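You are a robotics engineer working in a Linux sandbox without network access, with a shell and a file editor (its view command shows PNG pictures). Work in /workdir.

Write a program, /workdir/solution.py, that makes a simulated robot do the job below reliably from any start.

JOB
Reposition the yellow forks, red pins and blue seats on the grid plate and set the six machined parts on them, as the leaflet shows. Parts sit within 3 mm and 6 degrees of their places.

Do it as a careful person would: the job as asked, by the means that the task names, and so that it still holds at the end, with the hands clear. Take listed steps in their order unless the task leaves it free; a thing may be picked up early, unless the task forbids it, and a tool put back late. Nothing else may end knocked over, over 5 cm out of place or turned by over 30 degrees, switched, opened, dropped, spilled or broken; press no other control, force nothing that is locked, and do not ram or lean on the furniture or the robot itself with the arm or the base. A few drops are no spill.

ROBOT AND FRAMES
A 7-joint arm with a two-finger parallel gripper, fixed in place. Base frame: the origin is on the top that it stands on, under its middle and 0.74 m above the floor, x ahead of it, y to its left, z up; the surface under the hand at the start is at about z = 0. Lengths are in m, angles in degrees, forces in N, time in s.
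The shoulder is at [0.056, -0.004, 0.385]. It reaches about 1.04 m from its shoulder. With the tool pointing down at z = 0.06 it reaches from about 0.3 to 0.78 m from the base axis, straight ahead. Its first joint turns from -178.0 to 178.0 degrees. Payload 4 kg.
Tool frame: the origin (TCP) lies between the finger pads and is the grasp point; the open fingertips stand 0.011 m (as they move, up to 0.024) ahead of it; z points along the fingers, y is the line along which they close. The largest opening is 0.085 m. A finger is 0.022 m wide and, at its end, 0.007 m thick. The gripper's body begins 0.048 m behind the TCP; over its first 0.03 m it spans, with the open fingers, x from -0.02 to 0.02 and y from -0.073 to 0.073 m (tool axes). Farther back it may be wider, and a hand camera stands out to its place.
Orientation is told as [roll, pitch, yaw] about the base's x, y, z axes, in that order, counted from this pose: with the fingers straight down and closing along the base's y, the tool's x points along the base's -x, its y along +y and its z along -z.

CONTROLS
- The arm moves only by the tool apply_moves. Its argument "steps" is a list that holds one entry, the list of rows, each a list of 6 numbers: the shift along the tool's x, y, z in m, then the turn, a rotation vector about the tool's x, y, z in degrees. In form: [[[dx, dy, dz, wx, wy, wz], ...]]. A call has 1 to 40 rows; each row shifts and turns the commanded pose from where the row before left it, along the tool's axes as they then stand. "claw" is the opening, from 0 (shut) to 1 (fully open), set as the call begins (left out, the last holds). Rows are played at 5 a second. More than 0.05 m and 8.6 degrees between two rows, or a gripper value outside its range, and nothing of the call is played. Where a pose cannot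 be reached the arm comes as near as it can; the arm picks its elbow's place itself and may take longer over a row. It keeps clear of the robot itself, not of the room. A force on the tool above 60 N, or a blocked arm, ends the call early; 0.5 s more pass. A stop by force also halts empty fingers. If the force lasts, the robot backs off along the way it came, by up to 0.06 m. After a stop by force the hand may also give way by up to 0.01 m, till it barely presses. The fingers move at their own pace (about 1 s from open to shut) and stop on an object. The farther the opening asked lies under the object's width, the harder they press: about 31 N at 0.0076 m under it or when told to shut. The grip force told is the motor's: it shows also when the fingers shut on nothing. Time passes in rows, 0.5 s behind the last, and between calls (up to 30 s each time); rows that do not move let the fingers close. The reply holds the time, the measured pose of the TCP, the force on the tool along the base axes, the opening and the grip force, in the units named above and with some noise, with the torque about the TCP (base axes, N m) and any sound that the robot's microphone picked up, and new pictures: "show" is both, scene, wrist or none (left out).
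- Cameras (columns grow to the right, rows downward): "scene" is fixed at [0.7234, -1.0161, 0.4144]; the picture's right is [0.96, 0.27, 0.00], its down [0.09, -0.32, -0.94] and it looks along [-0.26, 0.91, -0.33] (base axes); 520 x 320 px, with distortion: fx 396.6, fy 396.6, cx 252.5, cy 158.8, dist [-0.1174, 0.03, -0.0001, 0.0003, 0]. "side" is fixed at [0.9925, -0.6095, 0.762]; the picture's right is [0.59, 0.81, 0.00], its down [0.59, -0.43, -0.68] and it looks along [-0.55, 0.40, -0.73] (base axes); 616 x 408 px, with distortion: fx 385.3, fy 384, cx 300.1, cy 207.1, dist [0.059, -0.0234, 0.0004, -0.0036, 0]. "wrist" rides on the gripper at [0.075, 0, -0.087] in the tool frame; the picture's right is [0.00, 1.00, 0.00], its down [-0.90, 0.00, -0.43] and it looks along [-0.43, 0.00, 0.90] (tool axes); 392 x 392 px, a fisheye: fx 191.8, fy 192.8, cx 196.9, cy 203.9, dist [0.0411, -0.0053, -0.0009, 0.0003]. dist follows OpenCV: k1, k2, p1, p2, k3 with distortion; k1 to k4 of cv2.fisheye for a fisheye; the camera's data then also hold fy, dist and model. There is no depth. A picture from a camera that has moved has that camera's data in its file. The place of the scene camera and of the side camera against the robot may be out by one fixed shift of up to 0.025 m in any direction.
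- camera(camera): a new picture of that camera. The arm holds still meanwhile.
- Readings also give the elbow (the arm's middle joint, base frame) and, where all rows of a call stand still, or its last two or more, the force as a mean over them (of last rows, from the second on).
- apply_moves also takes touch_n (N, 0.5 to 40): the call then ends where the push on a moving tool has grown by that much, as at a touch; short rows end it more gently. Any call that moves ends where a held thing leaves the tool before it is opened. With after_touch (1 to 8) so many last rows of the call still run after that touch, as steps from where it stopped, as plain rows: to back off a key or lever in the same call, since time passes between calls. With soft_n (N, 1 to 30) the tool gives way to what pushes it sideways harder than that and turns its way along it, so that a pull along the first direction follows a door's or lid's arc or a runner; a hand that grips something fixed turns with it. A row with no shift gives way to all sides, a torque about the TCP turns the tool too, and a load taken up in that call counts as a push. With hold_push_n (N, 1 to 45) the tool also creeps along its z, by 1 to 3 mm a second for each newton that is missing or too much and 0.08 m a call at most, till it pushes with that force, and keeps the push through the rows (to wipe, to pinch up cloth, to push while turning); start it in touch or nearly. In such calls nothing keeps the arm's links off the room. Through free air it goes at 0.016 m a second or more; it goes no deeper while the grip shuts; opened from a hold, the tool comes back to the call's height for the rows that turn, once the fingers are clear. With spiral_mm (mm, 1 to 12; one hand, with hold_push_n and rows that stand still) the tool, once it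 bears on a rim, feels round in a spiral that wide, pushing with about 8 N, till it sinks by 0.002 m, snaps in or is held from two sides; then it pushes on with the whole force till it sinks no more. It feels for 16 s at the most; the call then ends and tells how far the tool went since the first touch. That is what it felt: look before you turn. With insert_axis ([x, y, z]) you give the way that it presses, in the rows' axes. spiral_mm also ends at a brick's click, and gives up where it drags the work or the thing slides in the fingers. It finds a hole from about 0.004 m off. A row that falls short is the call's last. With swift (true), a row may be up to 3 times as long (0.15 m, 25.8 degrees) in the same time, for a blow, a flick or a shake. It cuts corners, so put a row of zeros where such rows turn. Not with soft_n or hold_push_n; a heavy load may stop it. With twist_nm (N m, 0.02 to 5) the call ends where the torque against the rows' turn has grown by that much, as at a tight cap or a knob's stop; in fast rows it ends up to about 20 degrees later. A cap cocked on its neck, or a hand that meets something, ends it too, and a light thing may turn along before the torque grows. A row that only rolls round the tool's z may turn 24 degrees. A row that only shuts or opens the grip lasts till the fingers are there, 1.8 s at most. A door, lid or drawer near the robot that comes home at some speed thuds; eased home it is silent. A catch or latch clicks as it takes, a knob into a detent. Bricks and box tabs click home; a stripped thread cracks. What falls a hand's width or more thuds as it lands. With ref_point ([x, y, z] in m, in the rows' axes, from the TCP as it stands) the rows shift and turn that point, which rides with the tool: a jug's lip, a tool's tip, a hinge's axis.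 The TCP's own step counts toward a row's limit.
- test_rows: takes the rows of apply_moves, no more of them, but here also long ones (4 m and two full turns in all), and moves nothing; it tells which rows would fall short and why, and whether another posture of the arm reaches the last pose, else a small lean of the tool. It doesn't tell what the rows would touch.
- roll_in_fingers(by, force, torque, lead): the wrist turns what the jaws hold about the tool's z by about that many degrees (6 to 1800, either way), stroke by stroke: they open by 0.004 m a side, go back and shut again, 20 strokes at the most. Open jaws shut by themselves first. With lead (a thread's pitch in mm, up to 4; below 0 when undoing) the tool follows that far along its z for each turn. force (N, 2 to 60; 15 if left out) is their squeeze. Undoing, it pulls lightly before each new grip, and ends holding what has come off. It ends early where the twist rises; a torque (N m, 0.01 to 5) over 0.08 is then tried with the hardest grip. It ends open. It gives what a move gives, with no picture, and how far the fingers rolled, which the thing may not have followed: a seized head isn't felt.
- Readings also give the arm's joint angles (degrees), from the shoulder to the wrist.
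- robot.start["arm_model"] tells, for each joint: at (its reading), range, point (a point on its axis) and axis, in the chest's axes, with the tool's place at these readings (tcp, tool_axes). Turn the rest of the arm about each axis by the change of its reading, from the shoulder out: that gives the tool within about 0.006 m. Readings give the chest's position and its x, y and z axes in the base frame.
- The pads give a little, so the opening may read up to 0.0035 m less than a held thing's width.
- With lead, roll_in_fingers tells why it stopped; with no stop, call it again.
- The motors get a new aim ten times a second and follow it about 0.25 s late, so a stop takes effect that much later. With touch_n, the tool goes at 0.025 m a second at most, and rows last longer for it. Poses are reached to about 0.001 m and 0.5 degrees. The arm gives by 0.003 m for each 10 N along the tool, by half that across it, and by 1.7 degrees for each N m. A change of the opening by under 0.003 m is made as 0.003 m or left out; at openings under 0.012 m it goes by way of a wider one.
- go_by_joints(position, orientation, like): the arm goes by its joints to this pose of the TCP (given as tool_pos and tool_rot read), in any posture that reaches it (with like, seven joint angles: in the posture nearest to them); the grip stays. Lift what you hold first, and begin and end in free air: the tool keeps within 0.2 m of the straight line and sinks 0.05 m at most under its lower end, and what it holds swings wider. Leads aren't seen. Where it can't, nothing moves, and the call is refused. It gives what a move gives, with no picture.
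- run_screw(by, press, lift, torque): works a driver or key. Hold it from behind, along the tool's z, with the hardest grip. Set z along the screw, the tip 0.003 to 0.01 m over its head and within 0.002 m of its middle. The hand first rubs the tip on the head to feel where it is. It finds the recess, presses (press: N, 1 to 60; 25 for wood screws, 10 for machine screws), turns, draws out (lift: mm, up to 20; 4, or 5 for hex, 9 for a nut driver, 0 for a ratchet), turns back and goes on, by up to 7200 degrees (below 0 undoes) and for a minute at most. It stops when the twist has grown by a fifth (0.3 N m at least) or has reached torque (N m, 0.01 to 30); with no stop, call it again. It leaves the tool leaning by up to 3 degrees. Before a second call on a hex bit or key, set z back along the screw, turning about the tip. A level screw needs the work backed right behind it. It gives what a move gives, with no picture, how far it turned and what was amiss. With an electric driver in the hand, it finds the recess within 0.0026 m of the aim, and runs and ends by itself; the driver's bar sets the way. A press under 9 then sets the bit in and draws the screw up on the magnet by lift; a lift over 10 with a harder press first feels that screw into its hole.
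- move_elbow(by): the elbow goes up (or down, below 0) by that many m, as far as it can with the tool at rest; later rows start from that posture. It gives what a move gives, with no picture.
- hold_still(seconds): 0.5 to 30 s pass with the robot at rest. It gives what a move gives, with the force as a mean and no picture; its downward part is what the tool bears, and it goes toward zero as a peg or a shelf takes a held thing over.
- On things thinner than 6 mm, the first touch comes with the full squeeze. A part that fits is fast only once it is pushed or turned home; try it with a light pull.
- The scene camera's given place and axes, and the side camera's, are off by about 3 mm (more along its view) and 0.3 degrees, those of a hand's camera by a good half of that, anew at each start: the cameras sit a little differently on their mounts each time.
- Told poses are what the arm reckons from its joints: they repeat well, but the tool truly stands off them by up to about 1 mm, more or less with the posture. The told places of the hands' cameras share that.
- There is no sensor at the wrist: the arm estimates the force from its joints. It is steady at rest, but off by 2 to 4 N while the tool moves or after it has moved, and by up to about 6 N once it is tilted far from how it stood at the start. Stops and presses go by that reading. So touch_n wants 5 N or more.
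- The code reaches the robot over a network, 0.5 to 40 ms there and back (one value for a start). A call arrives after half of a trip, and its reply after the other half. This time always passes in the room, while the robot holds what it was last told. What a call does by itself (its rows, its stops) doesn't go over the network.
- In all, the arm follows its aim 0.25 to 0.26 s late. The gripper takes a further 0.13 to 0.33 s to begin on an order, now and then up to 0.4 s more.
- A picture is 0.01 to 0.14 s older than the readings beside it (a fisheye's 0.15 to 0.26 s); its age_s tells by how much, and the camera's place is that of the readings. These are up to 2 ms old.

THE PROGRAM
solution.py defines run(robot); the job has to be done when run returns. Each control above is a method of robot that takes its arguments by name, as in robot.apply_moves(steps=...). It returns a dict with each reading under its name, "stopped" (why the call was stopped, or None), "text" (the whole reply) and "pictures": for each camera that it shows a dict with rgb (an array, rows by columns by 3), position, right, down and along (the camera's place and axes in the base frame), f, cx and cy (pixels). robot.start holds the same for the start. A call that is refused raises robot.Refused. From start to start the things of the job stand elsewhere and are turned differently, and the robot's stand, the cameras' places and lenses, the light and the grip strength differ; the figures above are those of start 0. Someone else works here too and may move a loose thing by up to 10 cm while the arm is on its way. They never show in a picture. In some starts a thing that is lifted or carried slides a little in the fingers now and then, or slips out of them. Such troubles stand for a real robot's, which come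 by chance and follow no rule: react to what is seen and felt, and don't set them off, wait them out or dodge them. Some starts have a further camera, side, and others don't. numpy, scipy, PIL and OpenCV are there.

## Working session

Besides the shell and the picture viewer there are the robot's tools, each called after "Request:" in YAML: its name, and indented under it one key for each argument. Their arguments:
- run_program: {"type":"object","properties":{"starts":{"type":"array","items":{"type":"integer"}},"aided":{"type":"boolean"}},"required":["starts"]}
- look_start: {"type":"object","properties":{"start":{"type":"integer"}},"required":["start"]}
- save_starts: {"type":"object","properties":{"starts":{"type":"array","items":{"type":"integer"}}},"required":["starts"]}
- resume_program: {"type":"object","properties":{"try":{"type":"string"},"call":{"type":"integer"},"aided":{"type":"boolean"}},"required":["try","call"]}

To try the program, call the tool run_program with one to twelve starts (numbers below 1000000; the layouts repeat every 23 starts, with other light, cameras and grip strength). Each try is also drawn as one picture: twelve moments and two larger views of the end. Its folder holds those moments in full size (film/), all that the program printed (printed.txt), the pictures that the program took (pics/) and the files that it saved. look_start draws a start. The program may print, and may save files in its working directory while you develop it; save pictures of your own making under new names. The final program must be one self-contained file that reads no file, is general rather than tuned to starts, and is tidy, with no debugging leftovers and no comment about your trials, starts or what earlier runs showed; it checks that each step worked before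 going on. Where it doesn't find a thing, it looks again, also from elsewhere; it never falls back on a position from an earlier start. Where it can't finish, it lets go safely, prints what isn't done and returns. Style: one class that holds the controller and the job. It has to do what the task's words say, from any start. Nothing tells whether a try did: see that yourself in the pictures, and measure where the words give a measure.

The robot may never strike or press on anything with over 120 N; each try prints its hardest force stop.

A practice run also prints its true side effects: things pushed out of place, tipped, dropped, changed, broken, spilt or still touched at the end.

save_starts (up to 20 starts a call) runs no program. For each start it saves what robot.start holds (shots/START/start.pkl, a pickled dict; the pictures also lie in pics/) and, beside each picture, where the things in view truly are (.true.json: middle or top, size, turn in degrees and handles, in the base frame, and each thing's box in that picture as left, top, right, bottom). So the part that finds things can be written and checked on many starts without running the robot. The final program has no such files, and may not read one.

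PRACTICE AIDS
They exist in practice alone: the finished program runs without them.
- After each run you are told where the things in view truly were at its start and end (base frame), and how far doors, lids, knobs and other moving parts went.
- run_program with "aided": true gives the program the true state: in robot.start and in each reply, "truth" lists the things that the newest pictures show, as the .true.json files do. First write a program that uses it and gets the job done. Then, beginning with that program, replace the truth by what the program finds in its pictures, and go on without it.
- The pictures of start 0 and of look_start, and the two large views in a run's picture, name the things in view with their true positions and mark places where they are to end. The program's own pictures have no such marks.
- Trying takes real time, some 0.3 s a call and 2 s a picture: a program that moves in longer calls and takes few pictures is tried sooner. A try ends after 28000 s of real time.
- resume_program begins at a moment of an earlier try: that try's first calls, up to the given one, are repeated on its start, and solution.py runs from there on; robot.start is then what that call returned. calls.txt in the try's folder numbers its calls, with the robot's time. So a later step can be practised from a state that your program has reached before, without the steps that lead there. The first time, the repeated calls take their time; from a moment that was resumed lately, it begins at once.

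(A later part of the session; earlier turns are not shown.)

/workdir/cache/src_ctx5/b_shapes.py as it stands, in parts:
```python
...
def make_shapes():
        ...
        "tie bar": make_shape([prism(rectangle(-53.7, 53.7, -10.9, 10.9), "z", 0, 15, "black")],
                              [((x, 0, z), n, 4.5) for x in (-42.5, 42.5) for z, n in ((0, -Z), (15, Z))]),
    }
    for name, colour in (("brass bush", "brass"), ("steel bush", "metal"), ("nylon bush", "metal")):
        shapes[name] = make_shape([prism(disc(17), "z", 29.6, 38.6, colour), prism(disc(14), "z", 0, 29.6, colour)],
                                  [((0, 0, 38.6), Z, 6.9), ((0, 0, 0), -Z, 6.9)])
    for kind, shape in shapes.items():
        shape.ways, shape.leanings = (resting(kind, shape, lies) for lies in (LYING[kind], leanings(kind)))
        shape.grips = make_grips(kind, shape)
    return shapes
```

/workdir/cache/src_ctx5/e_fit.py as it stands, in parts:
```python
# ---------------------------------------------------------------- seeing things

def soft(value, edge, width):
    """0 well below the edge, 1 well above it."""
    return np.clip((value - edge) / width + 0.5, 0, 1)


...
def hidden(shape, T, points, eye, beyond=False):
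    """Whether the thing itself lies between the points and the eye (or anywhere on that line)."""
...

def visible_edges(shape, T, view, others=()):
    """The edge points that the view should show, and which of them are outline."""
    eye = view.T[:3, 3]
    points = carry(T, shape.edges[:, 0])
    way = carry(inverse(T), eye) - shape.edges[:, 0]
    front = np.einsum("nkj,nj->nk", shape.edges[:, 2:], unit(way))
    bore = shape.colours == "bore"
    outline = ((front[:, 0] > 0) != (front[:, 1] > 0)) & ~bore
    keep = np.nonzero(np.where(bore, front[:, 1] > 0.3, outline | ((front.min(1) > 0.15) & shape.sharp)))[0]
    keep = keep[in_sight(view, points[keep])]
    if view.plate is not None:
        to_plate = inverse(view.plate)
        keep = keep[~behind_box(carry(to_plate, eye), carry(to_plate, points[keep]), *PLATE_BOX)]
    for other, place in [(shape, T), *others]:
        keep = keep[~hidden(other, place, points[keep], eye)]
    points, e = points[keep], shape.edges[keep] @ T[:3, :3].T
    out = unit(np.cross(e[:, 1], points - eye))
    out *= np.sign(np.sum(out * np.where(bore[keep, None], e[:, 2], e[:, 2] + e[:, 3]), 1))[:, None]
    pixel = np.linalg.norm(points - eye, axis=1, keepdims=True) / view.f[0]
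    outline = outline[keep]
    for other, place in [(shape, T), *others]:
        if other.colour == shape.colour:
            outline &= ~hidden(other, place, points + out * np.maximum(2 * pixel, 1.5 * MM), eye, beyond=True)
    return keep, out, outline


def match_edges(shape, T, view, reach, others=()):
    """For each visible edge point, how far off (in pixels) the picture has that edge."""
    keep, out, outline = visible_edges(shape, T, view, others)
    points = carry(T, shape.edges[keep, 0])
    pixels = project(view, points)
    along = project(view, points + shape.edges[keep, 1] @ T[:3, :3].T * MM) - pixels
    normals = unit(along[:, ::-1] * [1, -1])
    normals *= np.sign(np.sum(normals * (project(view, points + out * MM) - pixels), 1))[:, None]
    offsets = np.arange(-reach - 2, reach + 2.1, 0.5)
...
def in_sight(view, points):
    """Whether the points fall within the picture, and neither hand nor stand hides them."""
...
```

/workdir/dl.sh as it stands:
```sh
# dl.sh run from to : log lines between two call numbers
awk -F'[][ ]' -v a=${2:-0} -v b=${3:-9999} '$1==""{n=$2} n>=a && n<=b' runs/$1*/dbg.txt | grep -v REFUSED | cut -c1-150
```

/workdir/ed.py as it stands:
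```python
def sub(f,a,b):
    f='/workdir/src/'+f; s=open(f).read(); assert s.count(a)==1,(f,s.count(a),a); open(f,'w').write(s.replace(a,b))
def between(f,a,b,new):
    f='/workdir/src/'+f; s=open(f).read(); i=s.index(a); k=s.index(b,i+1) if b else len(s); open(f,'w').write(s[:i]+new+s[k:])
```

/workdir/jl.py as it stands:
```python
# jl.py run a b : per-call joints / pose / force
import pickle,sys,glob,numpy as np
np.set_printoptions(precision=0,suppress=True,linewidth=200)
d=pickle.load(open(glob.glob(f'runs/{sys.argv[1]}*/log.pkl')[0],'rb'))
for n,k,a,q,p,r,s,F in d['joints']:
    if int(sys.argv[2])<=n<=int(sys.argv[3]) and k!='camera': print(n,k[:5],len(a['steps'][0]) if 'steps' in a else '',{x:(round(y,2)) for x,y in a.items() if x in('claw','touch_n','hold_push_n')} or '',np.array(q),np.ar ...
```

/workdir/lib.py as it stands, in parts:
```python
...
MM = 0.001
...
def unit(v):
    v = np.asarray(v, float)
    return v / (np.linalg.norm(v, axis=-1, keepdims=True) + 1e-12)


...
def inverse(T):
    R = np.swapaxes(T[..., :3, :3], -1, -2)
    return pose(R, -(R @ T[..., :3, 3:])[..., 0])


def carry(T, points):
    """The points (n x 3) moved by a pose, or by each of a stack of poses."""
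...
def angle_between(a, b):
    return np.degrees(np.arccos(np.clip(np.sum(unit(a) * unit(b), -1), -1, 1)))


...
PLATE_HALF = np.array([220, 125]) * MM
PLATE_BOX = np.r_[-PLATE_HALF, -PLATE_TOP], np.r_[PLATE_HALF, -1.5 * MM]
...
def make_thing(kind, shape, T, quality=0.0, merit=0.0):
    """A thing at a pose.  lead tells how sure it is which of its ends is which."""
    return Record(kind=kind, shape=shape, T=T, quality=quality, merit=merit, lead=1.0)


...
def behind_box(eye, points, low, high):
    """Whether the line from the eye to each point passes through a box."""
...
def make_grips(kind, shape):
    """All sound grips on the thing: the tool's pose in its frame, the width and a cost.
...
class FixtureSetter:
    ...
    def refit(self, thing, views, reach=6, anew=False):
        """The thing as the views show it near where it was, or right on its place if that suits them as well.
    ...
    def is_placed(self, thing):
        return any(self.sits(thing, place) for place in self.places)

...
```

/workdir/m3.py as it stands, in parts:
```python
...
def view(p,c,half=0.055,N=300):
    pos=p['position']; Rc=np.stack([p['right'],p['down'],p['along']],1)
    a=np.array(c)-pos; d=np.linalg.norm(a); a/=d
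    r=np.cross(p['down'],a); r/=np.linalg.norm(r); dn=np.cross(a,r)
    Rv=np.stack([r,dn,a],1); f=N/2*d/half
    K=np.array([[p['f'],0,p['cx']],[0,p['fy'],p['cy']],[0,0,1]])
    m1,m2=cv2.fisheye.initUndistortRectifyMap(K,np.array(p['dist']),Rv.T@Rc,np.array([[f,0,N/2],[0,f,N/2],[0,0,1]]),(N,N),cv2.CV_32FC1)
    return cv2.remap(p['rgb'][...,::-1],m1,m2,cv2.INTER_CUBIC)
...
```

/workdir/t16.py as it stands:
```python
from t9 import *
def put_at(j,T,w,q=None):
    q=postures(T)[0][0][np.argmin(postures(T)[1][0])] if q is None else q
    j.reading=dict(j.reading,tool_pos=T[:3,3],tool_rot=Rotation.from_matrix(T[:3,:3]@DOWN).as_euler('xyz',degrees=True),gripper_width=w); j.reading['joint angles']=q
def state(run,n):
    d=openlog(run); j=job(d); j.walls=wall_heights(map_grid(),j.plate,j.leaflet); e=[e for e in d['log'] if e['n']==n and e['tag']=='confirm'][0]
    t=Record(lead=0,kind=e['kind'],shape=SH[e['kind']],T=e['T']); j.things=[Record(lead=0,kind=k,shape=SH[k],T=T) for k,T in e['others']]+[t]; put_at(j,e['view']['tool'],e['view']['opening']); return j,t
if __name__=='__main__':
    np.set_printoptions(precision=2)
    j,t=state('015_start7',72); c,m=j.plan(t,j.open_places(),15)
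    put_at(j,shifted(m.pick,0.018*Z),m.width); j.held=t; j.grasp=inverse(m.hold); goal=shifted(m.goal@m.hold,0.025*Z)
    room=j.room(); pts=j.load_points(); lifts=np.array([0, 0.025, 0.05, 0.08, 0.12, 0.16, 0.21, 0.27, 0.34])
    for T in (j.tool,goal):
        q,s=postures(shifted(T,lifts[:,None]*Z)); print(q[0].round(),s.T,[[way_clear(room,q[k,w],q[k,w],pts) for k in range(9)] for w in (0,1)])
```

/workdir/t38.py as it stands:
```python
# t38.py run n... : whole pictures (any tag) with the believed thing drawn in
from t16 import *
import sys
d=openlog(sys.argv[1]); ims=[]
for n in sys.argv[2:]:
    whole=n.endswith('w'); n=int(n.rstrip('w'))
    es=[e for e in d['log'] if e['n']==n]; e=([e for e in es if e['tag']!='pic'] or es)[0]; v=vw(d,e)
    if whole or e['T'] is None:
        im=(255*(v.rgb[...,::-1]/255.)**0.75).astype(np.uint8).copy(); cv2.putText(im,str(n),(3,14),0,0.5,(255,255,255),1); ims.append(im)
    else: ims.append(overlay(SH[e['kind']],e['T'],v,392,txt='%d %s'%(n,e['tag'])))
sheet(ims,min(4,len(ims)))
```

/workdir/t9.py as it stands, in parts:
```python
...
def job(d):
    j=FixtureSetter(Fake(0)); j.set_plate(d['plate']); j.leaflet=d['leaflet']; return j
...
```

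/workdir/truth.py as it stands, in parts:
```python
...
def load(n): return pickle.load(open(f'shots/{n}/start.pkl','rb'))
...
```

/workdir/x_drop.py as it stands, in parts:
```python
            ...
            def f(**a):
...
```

```bash
cd /workdir && python3 jl.py 023_start63 642 651 | cut -c1-190; sh dl.sh 023_start63 650 1000 | cut -c1-125 | head -60
```

```text
642 apply 1 {'claw': np.float64(0.45)} [ 56.  44.  -0.  99.  33.  46. -80.] [417. 322. 151.] [  16.   16. -177.] [-1. -2. -1.] 
643 go_by   [ 13.  39.  -1. 105. -66.  36. -62.] [540. 290. 212.] [ -0. -38.  77.] [-1.  0. -1.] 
644 apply 4  [  7.  55.  -9. 105. -83.  26. -37.] [540. 290.  92.] [  0. -37.  77.] [-2.  0. -1.] 
646 apply 5 {'claw': np.float64(0.45)} [  9.  60. -10. 101. -84.  25. -34.] [545. 313.  60.] [ -0. -38.  79.] [-1.  0.  1.] 
647 apply 3 {'touch_n': 10} [ 10.  62. -10. 100. -84.  24. -35.] [548. 321.  49.] [  0. -37.  79.] [-2. -1. -0.] 
648 apply 1 {'claw': 0.0} [ 10.  62. -10. 100. -84.  24. -34.] [548. 321.  49.] [  0. -37.  79.] [-1. -1.  0.] 
649 apply 1 {'claw': 0.45} [ 10.  62. -10. 100. -84.  24. -34.] [548. 321.  49.] [  0. -37.  79.] [-1. -1. -0.] 
650 apply 4  [  8.  55.  -8. 104. -79.  28. -39.] [541. 288.  93.] [  0. -37.  79.] [-1.  1. -0.] 
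651 apply 2  [ 10.  48.  -5. 104. -71.  32. -50.] [541. 288. 147.] [  0. -37.  79.] [ 0. -0.  0.] 
[650 t1252] forget steel bush [549.1 330.3  58.6]
[650 t1252] SEARCH ['steel bush']
[690 t1340] searched; missing []
*** Trying again: the grip on the steel bush failed.
[695 t1352] confirm steel bush q 0.70 moved 1.0 0.1 err [ 1.6  0.6 -0.7] tilt 180/180  
[695 t1352] PICK steel bush [549.6 332.6  58.6] tilt 38 w 28 open 38 -> bench tilt 59
[706 t1375] lowered [500.   18.   25.9] [ 0.  -0.6  2.1]
[707 t1375] confirm steel bush q 0.36 moved 3.2 0.4 err [ 0.7 -0.1  0.8] tilt 84/84  
[712 t1387] confirm steel bush q 0.27 moved 4.1 1.4 err [ 4.8 -0.3  0.8] tilt 84/84  lead 0.98
[712 t1387] forget steel bush [500.9  15.7  13.8]
[712 t1387] SEARCH ['steel bush']
[716 t1393] searched; missing []
[720 t1400] confirm steel bush q 0.16 moved 5.8 179.4 err [-204.7  199.8    8.8] tilt 31/84  lead 0.02
[720 t1400] forget steel bush [289.7 236.5  43.7]
[720 t1400] SEARCH ['steel bush']
[724 t1405] searched; missing []
[728 t1420] confirm steel bush q 0.11 moved 3.9 0.6 err [-16.7  12.4   4.3] tilt 0/84  
[728 t1420] forget steel bush [480.3  49.7  -0. ]
[728 t1420] SEARCH ['steel bush']
[769 t1495] searched; missing []
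[773 t1505] confirm steel bush q 0.20 moved 3.5 5.6 err [-6.9  2.1  0.8] tilt 84/84  lead 0.01
[773 t1505] forget steel bush [494.2  16.7  13.8]
[773 t1505] SEARCH ['steel bush']
[786 t1530] searched; missing []
[790 t1547] confirm steel bush q 0.13 moved 6.4 0.1 err [-176.8  193.5   24.3] tilt 0/84  
[790 t1547] forget steel bush [319.8 223.   20. ]
[790 t1547] SEARCH ['steel bush']
[792 t1551] searched; missing []
[794 t1556] confirm steel bush q 0.25 moved 6.6 7.1 err [ 4.9 -0.8  0.8] tilt 84/84  lead 0.05
[794 t1556] forget steel bush [497.8  17.2  13.8]
[794 t1556] SEARCH ['steel bush']
[811 t1595] searched; missing []
[816 t1615] confirm steel bush q 0.12 moved 5.7 0.7 err [-166.5  193.2   24.3] tilt 180/84  
[816 t1615] forget steel bush [338.9 226.6  58.6]
[816 t1615] SEARCH ['steel bush']
[820 t1622] searched; missing []
[822 t1628] confirm steel bush q 0.32 moved 6.9 153.6 err [-10.4  -2.5   0.8] tilt 84/84  lead 0.04
[822 t1628] forget steel bush [500.4  20.8  13.8]
[822 t1628] SEARCH ['steel bush']
[838 t1661] searched; missing []
[842 t1676] confirm steel bush q 0.13 moved 4.9 0.3 err [-176.2  191.6   24.3] tilt 0/84  
[842 t1676] forget steel bush [321.  222.6  20. ]
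[842 t1676] SEARCH ['steel bush']
[844 t1680] searched; missing []
[846 t1686] confirm steel bush q 0.26 moved 6.8 6.8 err [ 4.4 -1.3  0.8] tilt 84/84  lead 0.05
[846 t1686] forget steel bush [497.   17.3  13.8]
[846 t1686] SEARCH ['steel bush']
[863 t1725] searched; missing []
[867 t1737] confirm steel bush q 0.04 moved 3.4 0.0 err [-152.9  197.6   24.3] tilt 0/84  
[867 t1737] forget steel bush [343.7 232.   20. ]
[867 t1737] SEARCH ['steel bush']
[869 t1740] searched; missing []
[873 t1752] confirm steel bush q 0.36 moved 6.8 1.2 err [-7.6  0.2  0.8] tilt 84/84  lead 0.12
[873 t1752] forget steel bush [499.4  17.4  13.8]
[873 t1752] SEARCH ['steel bush']
[879 t1764] searched; missing []
[883 t1775] confirm steel bush q 0.12 moved 5.2 179.9 err [-172.2  190.8   28.1] tilt 29/84  lead 0.01
[883 t1775] forget steel bush [321.2 227.   63.4]
[883 t1775] SEARCH ['steel bush']
[891 t1788] searched; missing []
```

```bash
cd /workdir && export OMP_NUM_THREADS=1 OPENBLAS_NUM_THREADS=1 && rm -f v/a.png; python3 t38.py 023_start63 707 712 773 794 720 790 728 822; sh dl.sh 023_start63 891 1000 | cut -c1-125 | tail -12
```

```text
[929 t1863] confirm steel bush q 0.34 moved 2.4 1.1 err [-0.6  0.9  0.8] tilt 84/84  lead 0.28
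[929 t1863] PICK steel bush [499.6  16.7  13.8] tilt 39 w 34 open 44 -> ['F3'] tilt 45
[937 t1878] grasp w 32.8 [0.2 0.5 0.8] [-0.4  0.   0.5] err [ 0.1 -1.1  1.2] tilt 1/0
[939 t1882] push True 3.5s [1.7 0.1 1.1] F [-3.3 -1.6  5. ]
[943 t1885] confirm steel bush q 0.67 moved 1.0 0.4 err [ 0.8 -0.2 -0. ] tilt 0/0 PLACED 
[947 t1890] confirm nylon bush q 0.91 moved 0.8 1.7 err [-0.1 -0.1 -0.7] tilt 0/0  
[947 t1890] PICK nylon bush [792.9  26.9   0. ] tilt 7 w 34 open 44 -> ['G4'] tilt 8
[955 t1901] grasp w 33.3 [0.6 0.5 0.3] [ 0.2 -0.1  0.1] err [ 0.2 -1.3 -0.6] tilt 0/0
[957 t1904] push True 3.4s [1.1 0.  0.6] F [-3.3 -1.1  5.6]
[961 t1908] confirm nylon bush q 0.92 moved 0.5 0.3 err [ 0.9 -0.3 -0. ] tilt 0/0 PLACED 
*** All is in place.
[968 t1918] END real 2142 cpu 374
```

View /workdir/v/a.png

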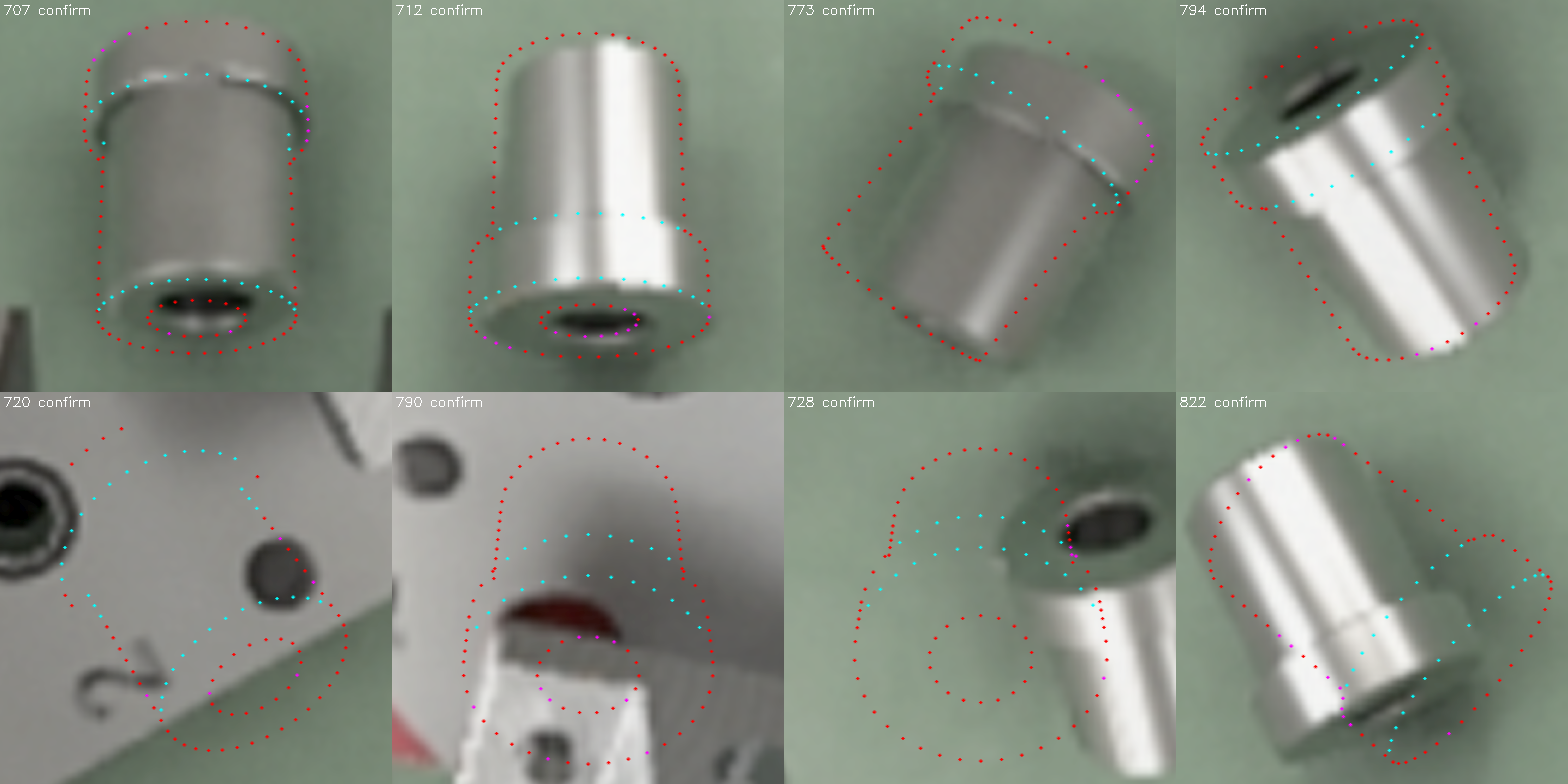

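```bash
cd /workdir && export OMP_NUM_THREADS=1 OPENBLAS_NUM_THREADS=1 && cat > t44.py <<'E'
# confirm pictures of a kind against truth: t44.py kind
from t16 import *
import sys,os
kind=sys.argv[1]; f=f'cache/conf_{kind.split()[0]}.pkl'
if not os.path.exists(f):
    rows=[]
    for g in sorted(glob.glob('runs/02[0-3]_*/log.pkl')):
        d=pickle.load(open(g,'rb'))
        rows+=[dict(run=g.split('/')[1],e=e,white=d['white'],plate=d['plate'],leaflet=d['leaflet']) for e in d['log'] if e['tag']=='confirm' and e['kind']==kind and e.get('truth')]
    pickle.dump(rows,open(f,'wb'))
G={}
for r in pickle.load(open(f,'rb')):
    e=r['e']; j=job(r); v=vw(r,e); t=make_thing(kind,SH[kind],e['T']); t.lead=0.3; j.things=[make_thing(k,SH[k],T) for k,T in e['others']]+[t]
    tt=[x for x in e['truth'] if x['name']==kind]
    if not tt: continue
    if j.is_placed(t): continue
    fit=j.refit(t,[v],anew=True); err=np.linalg.norm(carry(fit.T,fit.shape.middle)-tt[0]['centre'])*1e3; e0=np.linalg.norm(carry(t.T,fit.shape.middle)-tt[0]['centre'])*1e3
    dt=abs(angle_between(fit.T[:3,2],Z)-tt[0]['tilt'])
    G.setdefault('absent' if e0>25 else 'upright' if tt[0]['tilt']<10 else 'other',[]).append('%.2f/%.0f%s'%(fit.quality,err,'!'*int(dt>8)))
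for k in G: print(k,' '.join(G[k]))
E
python3 t44.py "steel bush" > /tmp/a.txt & python3 t44.py "pillow block" > /tmp/b.txt; wait; cat /tmp/a.txt /tmp/b.txt
python3 - <<'E'
from ed import *
between('e_fit.py','def visible_edges(','def match_edges(','''def visible_edges(shape, T, view, others=()):
    """The edge points that the view should show, which way is out at each, and which of them are outline."""
    eye = view.T[:3, 3]
    points = carry(T, shape.edges[:, 0])
    way = unit(carry(inverse(T), eye) - shape.edges[:, 0])
    front = np.einsum("nkj,nj->nk", shape.edges[:, 2:], way)
    bore = shape.colours == "bore"
    rim = outline = ((front[:, 0] > 0) != (front[:, 1] > 0)) & ~bore
    outward = np.where(bore[:, None], shape.edges[:, 2], shape.edges[:, 2] + shape.edges[:, 3])
    mirrors = shape.shiny and view.plate is not None and np.any(abs(carry(inverse(view.plate), points.mean(0))[:2]) > PLATE_HALF)
    if mirrors:
        # Over the bench, polished steel stands out only where it mirrors what is above it.
        grey = (front > 0) & (2 * front * (shape.edges[:, 2:] @ T[2, :3]) - (way @ T[2, :3])[:, None] > HORIZON)
        outline = (grey[:, 0] != grey[:, 1]) & ~bore
        across = (shape.edges[:, 3] - shape.edges[:, 2]) * np.where(grey[:, :1], 1, -1)
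        outward = np.where((outline & ~rim)[:, None], across, outward)
    keep = np.nonzero(np.where(bore, front[:, 1] > 0.3, rim | outline | (front.min(1) > 0.15) & shape.sharp))[0]
    keep = keep[in_sight(view, points[keep])]
    if view.plate is not None:
        to_plate = inverse(view.plate)
        keep = keep[~behind_box(carry(to_plate, eye), carry(to_plate, points[keep]), *PLATE_BOX)]
    for other, place in [(shape, T), *others]:
        keep = keep[~hidden(other, place, points[keep], eye)]
    points, outline = points[keep], outline[keep]
    out = unit(np.cross(shape.edges[keep, 1] @ T[:3, :3].T, points - eye))
    out *= np.sign(np.sum(out * (outward[keep] @ T[:3, :3].T), 1))[:, None]
    pixel = np.linalg.norm(points - eye, axis=1, keepdims=True) / view.f[0]
    for other, place in [(shape, T)] * (not mirrors) + list(others):
        if other.colour == shape.colour:
            outline &= ~hidden(other, place, points + out * np.maximum(2 * pixel, 1.5 * MM), eye, beyond=True)
    return keep, out, outline


''')
sub('e_fit.py','''# ---------------------------------------------------------------- seeing things

''','''# ---------------------------------------------------------------- seeing things

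HORIZON = -0.3


''')
sub('b_shapes.py','''        shape.grips = make_grips(kind, shape)
''','''        shape.grips, shape.shiny = make_grips(kind, shape), kind in ("steel bush", "pillow block")
''')
E
python3 build.py; python3 t44.py "steel bush" > /tmp/a.txt & python3 t44.py "pillow block" > /tmp/b.txt; wait; echo; cat /tmp/a.txt /tmp/b.txt
```

```text
upright 0.58/1 0.52/1 0.48/1 0.51/3 0.50/1 0.57/1 0.73/2 0.52/2 0.73/1 0.69/1 0.55/1 0.50/1 0.41/1 0.48/1 0.52/1 0.46/1 0.58/2 0.43/1 0.54/1 0.51/1 0.60/1 0.69/2 0.55/2 0.50/2 0.45/1 0.55/1 0.52/1
other 0.58/2 0.54/2 0.52/2 0.36/2 0.35/1 0.48/4 0.49/2 0.61/1 0.37/1 0.66/2 0.70/2 0.36/1 0.27/5 0.11/21! 0.20/7 0.25/5 0.32/11 0.26/5 0.36/8 0.11/17! 0.33/3 0.34/1
absent 0.28/31! 0.13/286! 0.13/263! 0.12/256! 0.13/261! 0.04/251! 0.04/259! 0.18/242
upright 0.82/2 0.56/3 0.78/2 0.63/1 0.75/1 0.76/1 0.79/3 0.51/1 0.72/0 0.60/1 0.66/2 0.84/2 0.76/2 0.68/3 0.68/2 0.81/1 0.71/1 0.71/2 0.81/1 0.78/1 0.74/1 0.67/0 0.72/1 0.69/1 0.68/2 0.73/2 0.50/1 0.70/2 0.69/1
other 0.64/1 0.65/2 0.52/1 0.54/2 0.24/5! 0.52/4 0.67/1 0.62/1 0.68/0 0.37/2

upright 0.82/1 0.63/1 0.70/1 0.50/2 0.71/1 0.80/1 0.73/2 0.81/1 0.73/1 0.73/1 0.79/1 0.78/1 0.64/1 0.75/1 0.71/1 0.61/1 0.57/2 0.65/1 0.54/1 0.85/1 0.70/1 0.70/2 0.55/2 0.68/2 0.64/1 0.79/1 0.83/1
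other 0.67/1 0.67/1 0.54/2 0.60/2 0.33/1 0.58/2 0.57/2 0.44/1 0.36/1 0.66/2 0.70/2 0.43/1 0.47/2 0.35/9 0.34/1 0.47/4 0.47/5 0.48/3 0.34/1 0.07/21! 0.37/5 0.41/2
absent 0.28/31! 0.13/286! 0.13/263! 0.12/256! 0.13/261! 0.04/251! 0.04/259! 0.18/242
upright 0.79/1 0.67/1 0.78/1 0.66/1 0.85/1 0.79/1 0.75/2 0.58/1 0.86/0 0.75/1 0.58/1 0.82/2 0.84/2 0.71/3 0.70/2 0.79/1 0.79/1 0.74/2 0.73/1 0.80/1 0.85/1 0.78/1 0.74/0 0.82/1 0.63/2 0.73/2 0.50/1 0.68/2 0.78/1
other 0.65/1 0.71/1 0.70/1 0.67/3 0.23/4! 0.59/7 0.65/2 0.70/1 0.70/0 0.37/3
```

```bash
cd /workdir && wc -l src/*.py
```

```text
    89 src/a_head.py
   135 src/b_shapes.py
    61 src/c_cam.py
   123 src/d_plate.py
   166 src/e_fit.py
   295 src/f_find.py
   188 src/g_arm.py
   267 src/h_plan.py
   370 src/k_ctl.py
   354 src/l_job.py
     4 src/z_run.py
  2052 total
```

```bash
cd /workdir && cat src/a_head.py src/b_shapes.py src/c_cam.py
```

```text
"""Sets up the fixture plate as its leaflet shows.

Every thing is found by fitting its shape to the hand camera's pictures.  A
grip is chosen that suits both where the thing lies and where it belongs; if
there is none, the thing is first set down somewhere handier.  The thing in the
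hand and the plate's holes are measured in one picture just before it goes in,
and every step is checked by eye before the next.  Poses are 4 x 4 matrices in
the base frame, lengths are in metres.
"""
import functools
import itertools
from types import SimpleNamespace as Record

import cv2
import numpy as np
from scipy.optimize import least_squares
from scipy.spatial.transform import Rotation

MM = 0.001
X, Y, Z = np.eye(3)
DOWN = np.diag([-1.0, 1.0, -1.0])


# ---------------------------------------------------------------- geometry

def unit(v):
    v = np.asarray(v, float)
    return v / (np.linalg.norm(v, axis=-1, keepdims=True) + 1e-12)


def turn(axis, degrees):
    """Rotation matrix (or a stack of them) about an axis."""
    a = np.radians(degrees)[..., None, None]
    K = np.cross(np.eye(3), unit(axis))
    return np.eye(3) + np.sin(a) * K + (1 - np.cos(a)) * (K @ K)


def pose(R=np.eye(3), p=(0, 0, 0)):
    R, p = np.asarray(R, float), np.asarray(p, float)
    T = np.zeros(np.broadcast_shapes(R.shape[:-2], p.shape[:-1]) + (4, 4))
    T[..., :3, :3], T[..., :3, 3], T[..., 3, 3] = R, p, 1
    return T


def inverse(T):
    R = np.swapaxes(T[..., :3, :3], -1, -2)
    return pose(R, -(R @ T[..., :3, 3:])[..., 0])


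def carry(T, points):
    """The points (n x 3) moved by a pose, or by each of a stack of poses."""
    points = np.asarray(points, float)
    if T.ndim == 2:
        return points @ T[:3, :3].T + T[:3, 3]
    if points.ndim == 1:
        return T[..., :3, :3] @ points + T[..., :3, 3]
    return points @ np.swapaxes(T[..., :3, :3], -1, -2) + T[..., None, :3, 3]


def shifted(T, by):
    return pose(T[..., :3, :3], T[..., :3, 3] + by)


def small_pose(x):
    """The pose given by a shift and a rotation vector."""
    return pose(Rotation.from_rotvec(x[3:6]).as_matrix(), x[:3])


def rotation_vector(R):
    return Rotation.from_matrix(R).as_rotvec()


def angle_between(a, b):
    return np.degrees(np.arccos(np.clip(np.sum(unit(a) * unit(b), -1), -1, 1)))


def twist(A, B):
    """The angle by which two poses differ."""
    return np.degrees(np.arccos(np.clip((np.sum(A[..., :3, :3] * B[..., :3, :3], (-1, -2)) - 1) / 2, -1, 1)))


def heading(v):
    return np.degrees(np.arctan2(v[..., 1], v[..., 0]))


def wrap(degrees):
    return (degrees + 180) % 360 - 180


# ---------------------------------------------------------------- the things
# A thing is a few prisms, in mm, standing upright on the origin, x along it.

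def rectangle(x0, x1, y0, y1):
    return np.array([[x0, y0], [x1, y0], [x1, y1], [x0, y1]], float)


def arc(x, y, radius, start, end, count):
    a = np.radians(np.linspace(start, end, count))
    return np.stack([x + radius * np.cos(a), y + radius * np.sin(a)], 1)


def disc(radius, x=0, y=0, sides=36):
    return arc(x, y, radius, 0, 360, sides + 1)[:-1]


def prism(outline, axis, low, high, colour):
    frame = {"x": [Y, Z, X], "y": [X, Z, Y], "z": [X, Y, Z]}[axis]
    return Record(outline=outline * MM, frame=np.array(frame), low=low * MM, high=high * MM, colour=colour)


def prism_distance(part, points):
    """Signed distance from the points to a prism."""
    step, size = 0.25 * MM, 800
    mask = np.zeros((size, size), np.uint8)
    cv2.fillPoly(mask, [np.round((part.outline / step + size / 2) * 16).astype(np.int32)], 1, shift=4)
    flat = (cv2.distanceTransform(1 - mask, cv2.DIST_L2, 5) - cv2.distanceTransform(mask, cv2.DIST_L2, 5)) * step
    local = points @ part.frame.T
    across = sample(flat, local[..., :2] / step + size / 2, 0.1)
    along = np.maximum(part.low - local[..., 2], local[..., 2] - part.high)
    return np.maximum(across, along)


def prism_edges(part, spacing=2.5 * MM):
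    """Points on a prism's edges: place, direction and the two faces' normals."""
    a, b = part.outline, np.roll(part.outline, -1, 0)
    tangents = np.c_[unit(b - a), np.zeros(len(a))]
    normals = np.cross(tangents, Z)
    rows = []
    for k in range(len(a)):
        count = max(1, round(np.linalg.norm(b[k] - a[k]) / spacing))
        for s, (w, cap) in itertools.product((np.arange(count) + 0.5) / count, ((part.low, -Z), (part.high, Z))):
            rows.append([np.r_[a[k] + s * (b[k] - a[k]), w], tangents[k], normals[k], cap])
        count = max(1, round((part.high - part.low) / spacing))
        for s in (np.arange(count) + 0.5) / count:
            rows.append([np.r_[a[k], part.low + s * (part.high - part.low)], Z, normals[k - 1], normals[k]])
    return np.array(rows) @ part.frame


def make_shape(parts, bores=()):
    """Everything that is needed to see, grip and avoid a thing.

    bores are the mouths of its holes: middle (mm), outward normal, radius (mm).
    """
    edges, colours = [], []
    for part in parts:
        e = prism_edges(part)
        outside = e[:, 0] + unit(e[:, 2] + e[:, 3]) * 0.4 * MM
        free = np.ones(len(e), bool)
        for other in parts:
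            if other is not part:
                free &= prism_distance(other, outside) > 0.45 * MM
        edges.append(e[free])
        colours += [part.colour] * free.sum()
    for middle, normal, radius in bores:
        ring = turn(normal, np.arange(0, 360, 20)) @ unit(np.cross(normal, [1, 1, 1]))
        edges.append(np.stack([(middle + ring * radius) * MM, np.cross(normal, ring), -ring, ring * 0 + normal], 1))
        colours += ["bore"] * len(ring)
    edges = np.concatenate(edges)
    low = np.round(edges[:, 0].min(0), 3) - 3 * MM
    high = edges[:, 0].max(0) + 3.5 * MM
    cells = np.stack(np.meshgrid(*[np.arange(a, b, MM) for a, b in zip(low, high)], indexing="ij"), -1)
    each = np.stack([prism_distance(part, cells) for part in parts])
    field = each.min(0)
    skin = (field < 0) & (field > -1.2 * MM)
    main = parts[0].colour
    core = each[[part.colour == main for part in parts]].min(0)
    inner = cells[(core < -1.5 * MM) & (core > -3 * MM)]
    return Record(edges=edges, colours=np.array(colours), colour=main, low=low, field=field,
                  middle=(edges[:, 0].min(0) + edges[:, 0].max(0)) / 2,
                  sharp=np.sum(edges[:, 2] * edges[:, 3], 1) < 0.7,
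                  skin=spread(np.r_[edges[:, 0], cells[skin]], 260), inner=spread(inner, 48),
                  bare=cells[skin & (core > 0.5 * MM)], solid=cells[skin])


def spread(points, count):
    """Some of the points, as far apart from each other as can be."""
    chosen, gaps = [], np.linalg.norm(points - points.mean(0), axis=1)
    for k in range(count):
        chosen.append(points[np.argmax(gaps)])
        new = np.linalg.norm(points - chosen[-1], axis=1)
        gaps = np.minimum(gaps, new) if k else new
    return np.array(chosen)


def depth_in(shape, points):
    """How deep the points (in the thing's frame) lie inside it; below 0 outside."""
    index = np.clip(np.round((points - shape.low) / MM).astype(int), 0, np.array(shape.field.shape) - 1)
    return -shape.field[index[..., 0], index[..., 1], index[..., 2]]


def make_shapes():
    upright = np.r_[[[-34, 22.3], [34, 22.3]], arc(27.5, 68.5, 6.5, 0, 90, 5), [[12.5, 75], [9, 71.5]],
                    arc(0, 60, 9, 0, -180, 9), [[-9, 71.5], [-12.5, 75]], arc(-27.5, 68.5, 6.5, 90, 180, 5)]
    boss = np.r_[[[-18, 9.7], [18, 9.7]], arc(8, 34, 10, 0, 90, 4), arc(-8, 34, 10, 90, 180, 4)]
    shapes = {
        "fork": make_shape([prism(rectangle(-40, 40, -13.6, 22), "z", 13, 22.3, "yellow"),
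                            prism(upright, "y", 8.3, 22, "yellow"),
                            prism(disc(4.7, -30, sides=16), "z", 0.5, 13, "metal"),
                            prism(disc(4.7, 30, sides=16), "z", 0.5, 13, "metal")],
                           [((x, -1.7, 22.3), Z, 3.75) for x in (-30, 30)]),
        "pin": make_shape([prism(disc(11.85), "z", 13, 28.2, "red"), prism(disc(4.9, sides=16), "z", 0.3, 13, "metal"),
                           prism(disc(3.8, sides=16), "z", 28.2, 43, "metal"),
                           prism(disc(2, sides=8), "z", 43, 46.5, "metal")]),
        "seat": make_shape([prism(disc(18.9), "z", 12.7, 35.4, "blue"), prism(disc(5.1, sides=16), "z", 0.3, 12.7, "metal")],
                           [((0, 0, 35.4), Z, 15.6)]),
        "shaft": make_shape([prism(disc(13.86, sides=6), "x", -35, 35, "brass"),
                             prism(disc(7.75, sides=24), "x", -59.6, -35, "brass"),
                             prism(disc(7.75, sides=24), "x", 35, 59.6, "brass")]),
        "pillow block": make_shape([prism(rectangle(-42, 42, -16, 16), "z", 0.3, 9.7, "metal"),
                                    prism(boss, "y", -16, 16, "metal")],
                                   [((x, 0, z), n, 4.6) for x in (-30, 30) for z, n in ((0.3, -Z), (9.7, Z))]
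                                   + [((0, 16 * s, 26), s * Y, 8.5) for s in (-1, 1)]),
        "tie bar": make_shape([prism(rectangle(-53.7, 53.7, -10.9, 10.9), "z", 0, 15, "black")],
                              [((x, 0, z), n, 4.5) for x in (-42.5, 42.5) for z, n in ((0, -Z), (15, Z))]),
    }
    for name, colour in (("brass bush", "brass"), ("steel bush", "metal"), ("nylon bush", "metal")):
        shapes[name] = make_shape([prism(disc(17), "z", 29.6, 38.6, colour), prism(disc(14), "z", 0, 29.6, colour)],
                                  [((0, 0, 38.6), Z, 6.9), ((0, 0, 0), -Z, 6.9)])
    for kind, shape in shapes.items():
        shape.ways, shape.leanings = (resting(kind, shape, lies) for lies in (LYING[kind], leanings(kind)))
        shape.grips, shape.shiny = make_grips(kind, shape), kind in ("steel bush", "pillow block")
    return shapes


# ---------------------------------------------------------------- pictures

def make_view(picture, mount=np.eye(4), tool=None, opening=0.0):
    """A picture with its camera's pose (mount corrects the told one) and the hand that it rides on."""
    u, _, vt = np.linalg.svd(np.stack([picture[k] for k in ("right", "down", "along")], 1))
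    told = pose(u @ vt, picture["position"])
    return Record(rgb=np.asarray(picture["rgb"])[..., :3], told=told, T=told @ mount, tool=tool, opening=opening,
                  plate=None, f=np.array([picture["f"], picture.get("fy", picture["f"])]),
                  c=np.array([picture["cx"], picture["cy"]]),
                  dist=np.array(picture.get("dist", np.zeros(5)), float),
                  fisheye=picture.get("model") == "fisheye")


def project(view, points):
    x = (np.asarray(points) - view.T[:3, 3]) @ view.T[:3, :3]
    k = view.dist
    if view.fisheye:
        r = np.hypot(x[..., 0], x[..., 1]) + 1e-12
        a = np.arctan2(r, x[..., 2])
        s = np.minimum(a * a, 3.0)
        gain = a * (1 + s * (k[0] + s * (k[1] + s * (k[2] + s * k[3])))) / r
    else:
        depth = np.maximum(x[..., 2], 1e-3)
        s = np.minimum((x[..., 0] ** 2 + x[..., 1] ** 2) / depth ** 2, 1.5)
        gain = (1 + s * (k[0] + s * k[1])) / depth
    return x[..., :2] * gain[..., None] * view.f + view.c


def rays(view, pixels):
    """Unit directions, in the base frame, in which the pixels look."""
    d = (np.asarray(pixels, float) - view.c) / view.f
    seen = np.linalg.norm(d, axis=-1) + 1e-12
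    k, a = view.dist, seen
    for _ in range(6):
        s = a * a
        a = seen / (1 + s * (k[0] + s * (k[1] + (s * (k[2] + s * k[3]) if view.fisheye else 0))))
    a = a if view.fisheye else np.arctan(a)
    local = np.concatenate([d * (np.sin(a) / seen)[..., None], np.cos(a)[..., None]], -1)
    return local @ view.T[:3, :3].T


def on_level(view, pixels, z):
    """Where the pixels' rays meet the level z (far off if they never do)."""
    d = rays(view, pixels)
    return view.T[:3, 3] + d * ((z - view.T[2, 3]) / np.minimum(d[..., 2], -1e-3))[..., None]


def sample(image, pixels, border=0.0):
    """The image's values at the pixels (any shape x 2), interpolated."""
    flat = np.clip(np.asarray(pixels, np.float32).reshape(-1, 2), -9, 4000)
    count = len(flat)
    flat = np.concatenate([flat, np.zeros((1024 - count % 1024, 2), np.float32)]).reshape(-1, 1024, 2)
    values = cv2.remap(image, flat, None, cv2.INTER_LINEAR, borderValue=(border,) * 4)
    return values.reshape(-1, *image.shape[2:])[:count].reshape(np.shape(pixels)[:-1] + image.shape[2:])


def level_grid(xs, ys, z):
    gx, gy = np.meshgrid(xs, ys)
    return np.stack([gx, gy, np.full_like(gx, z)], -1)
```

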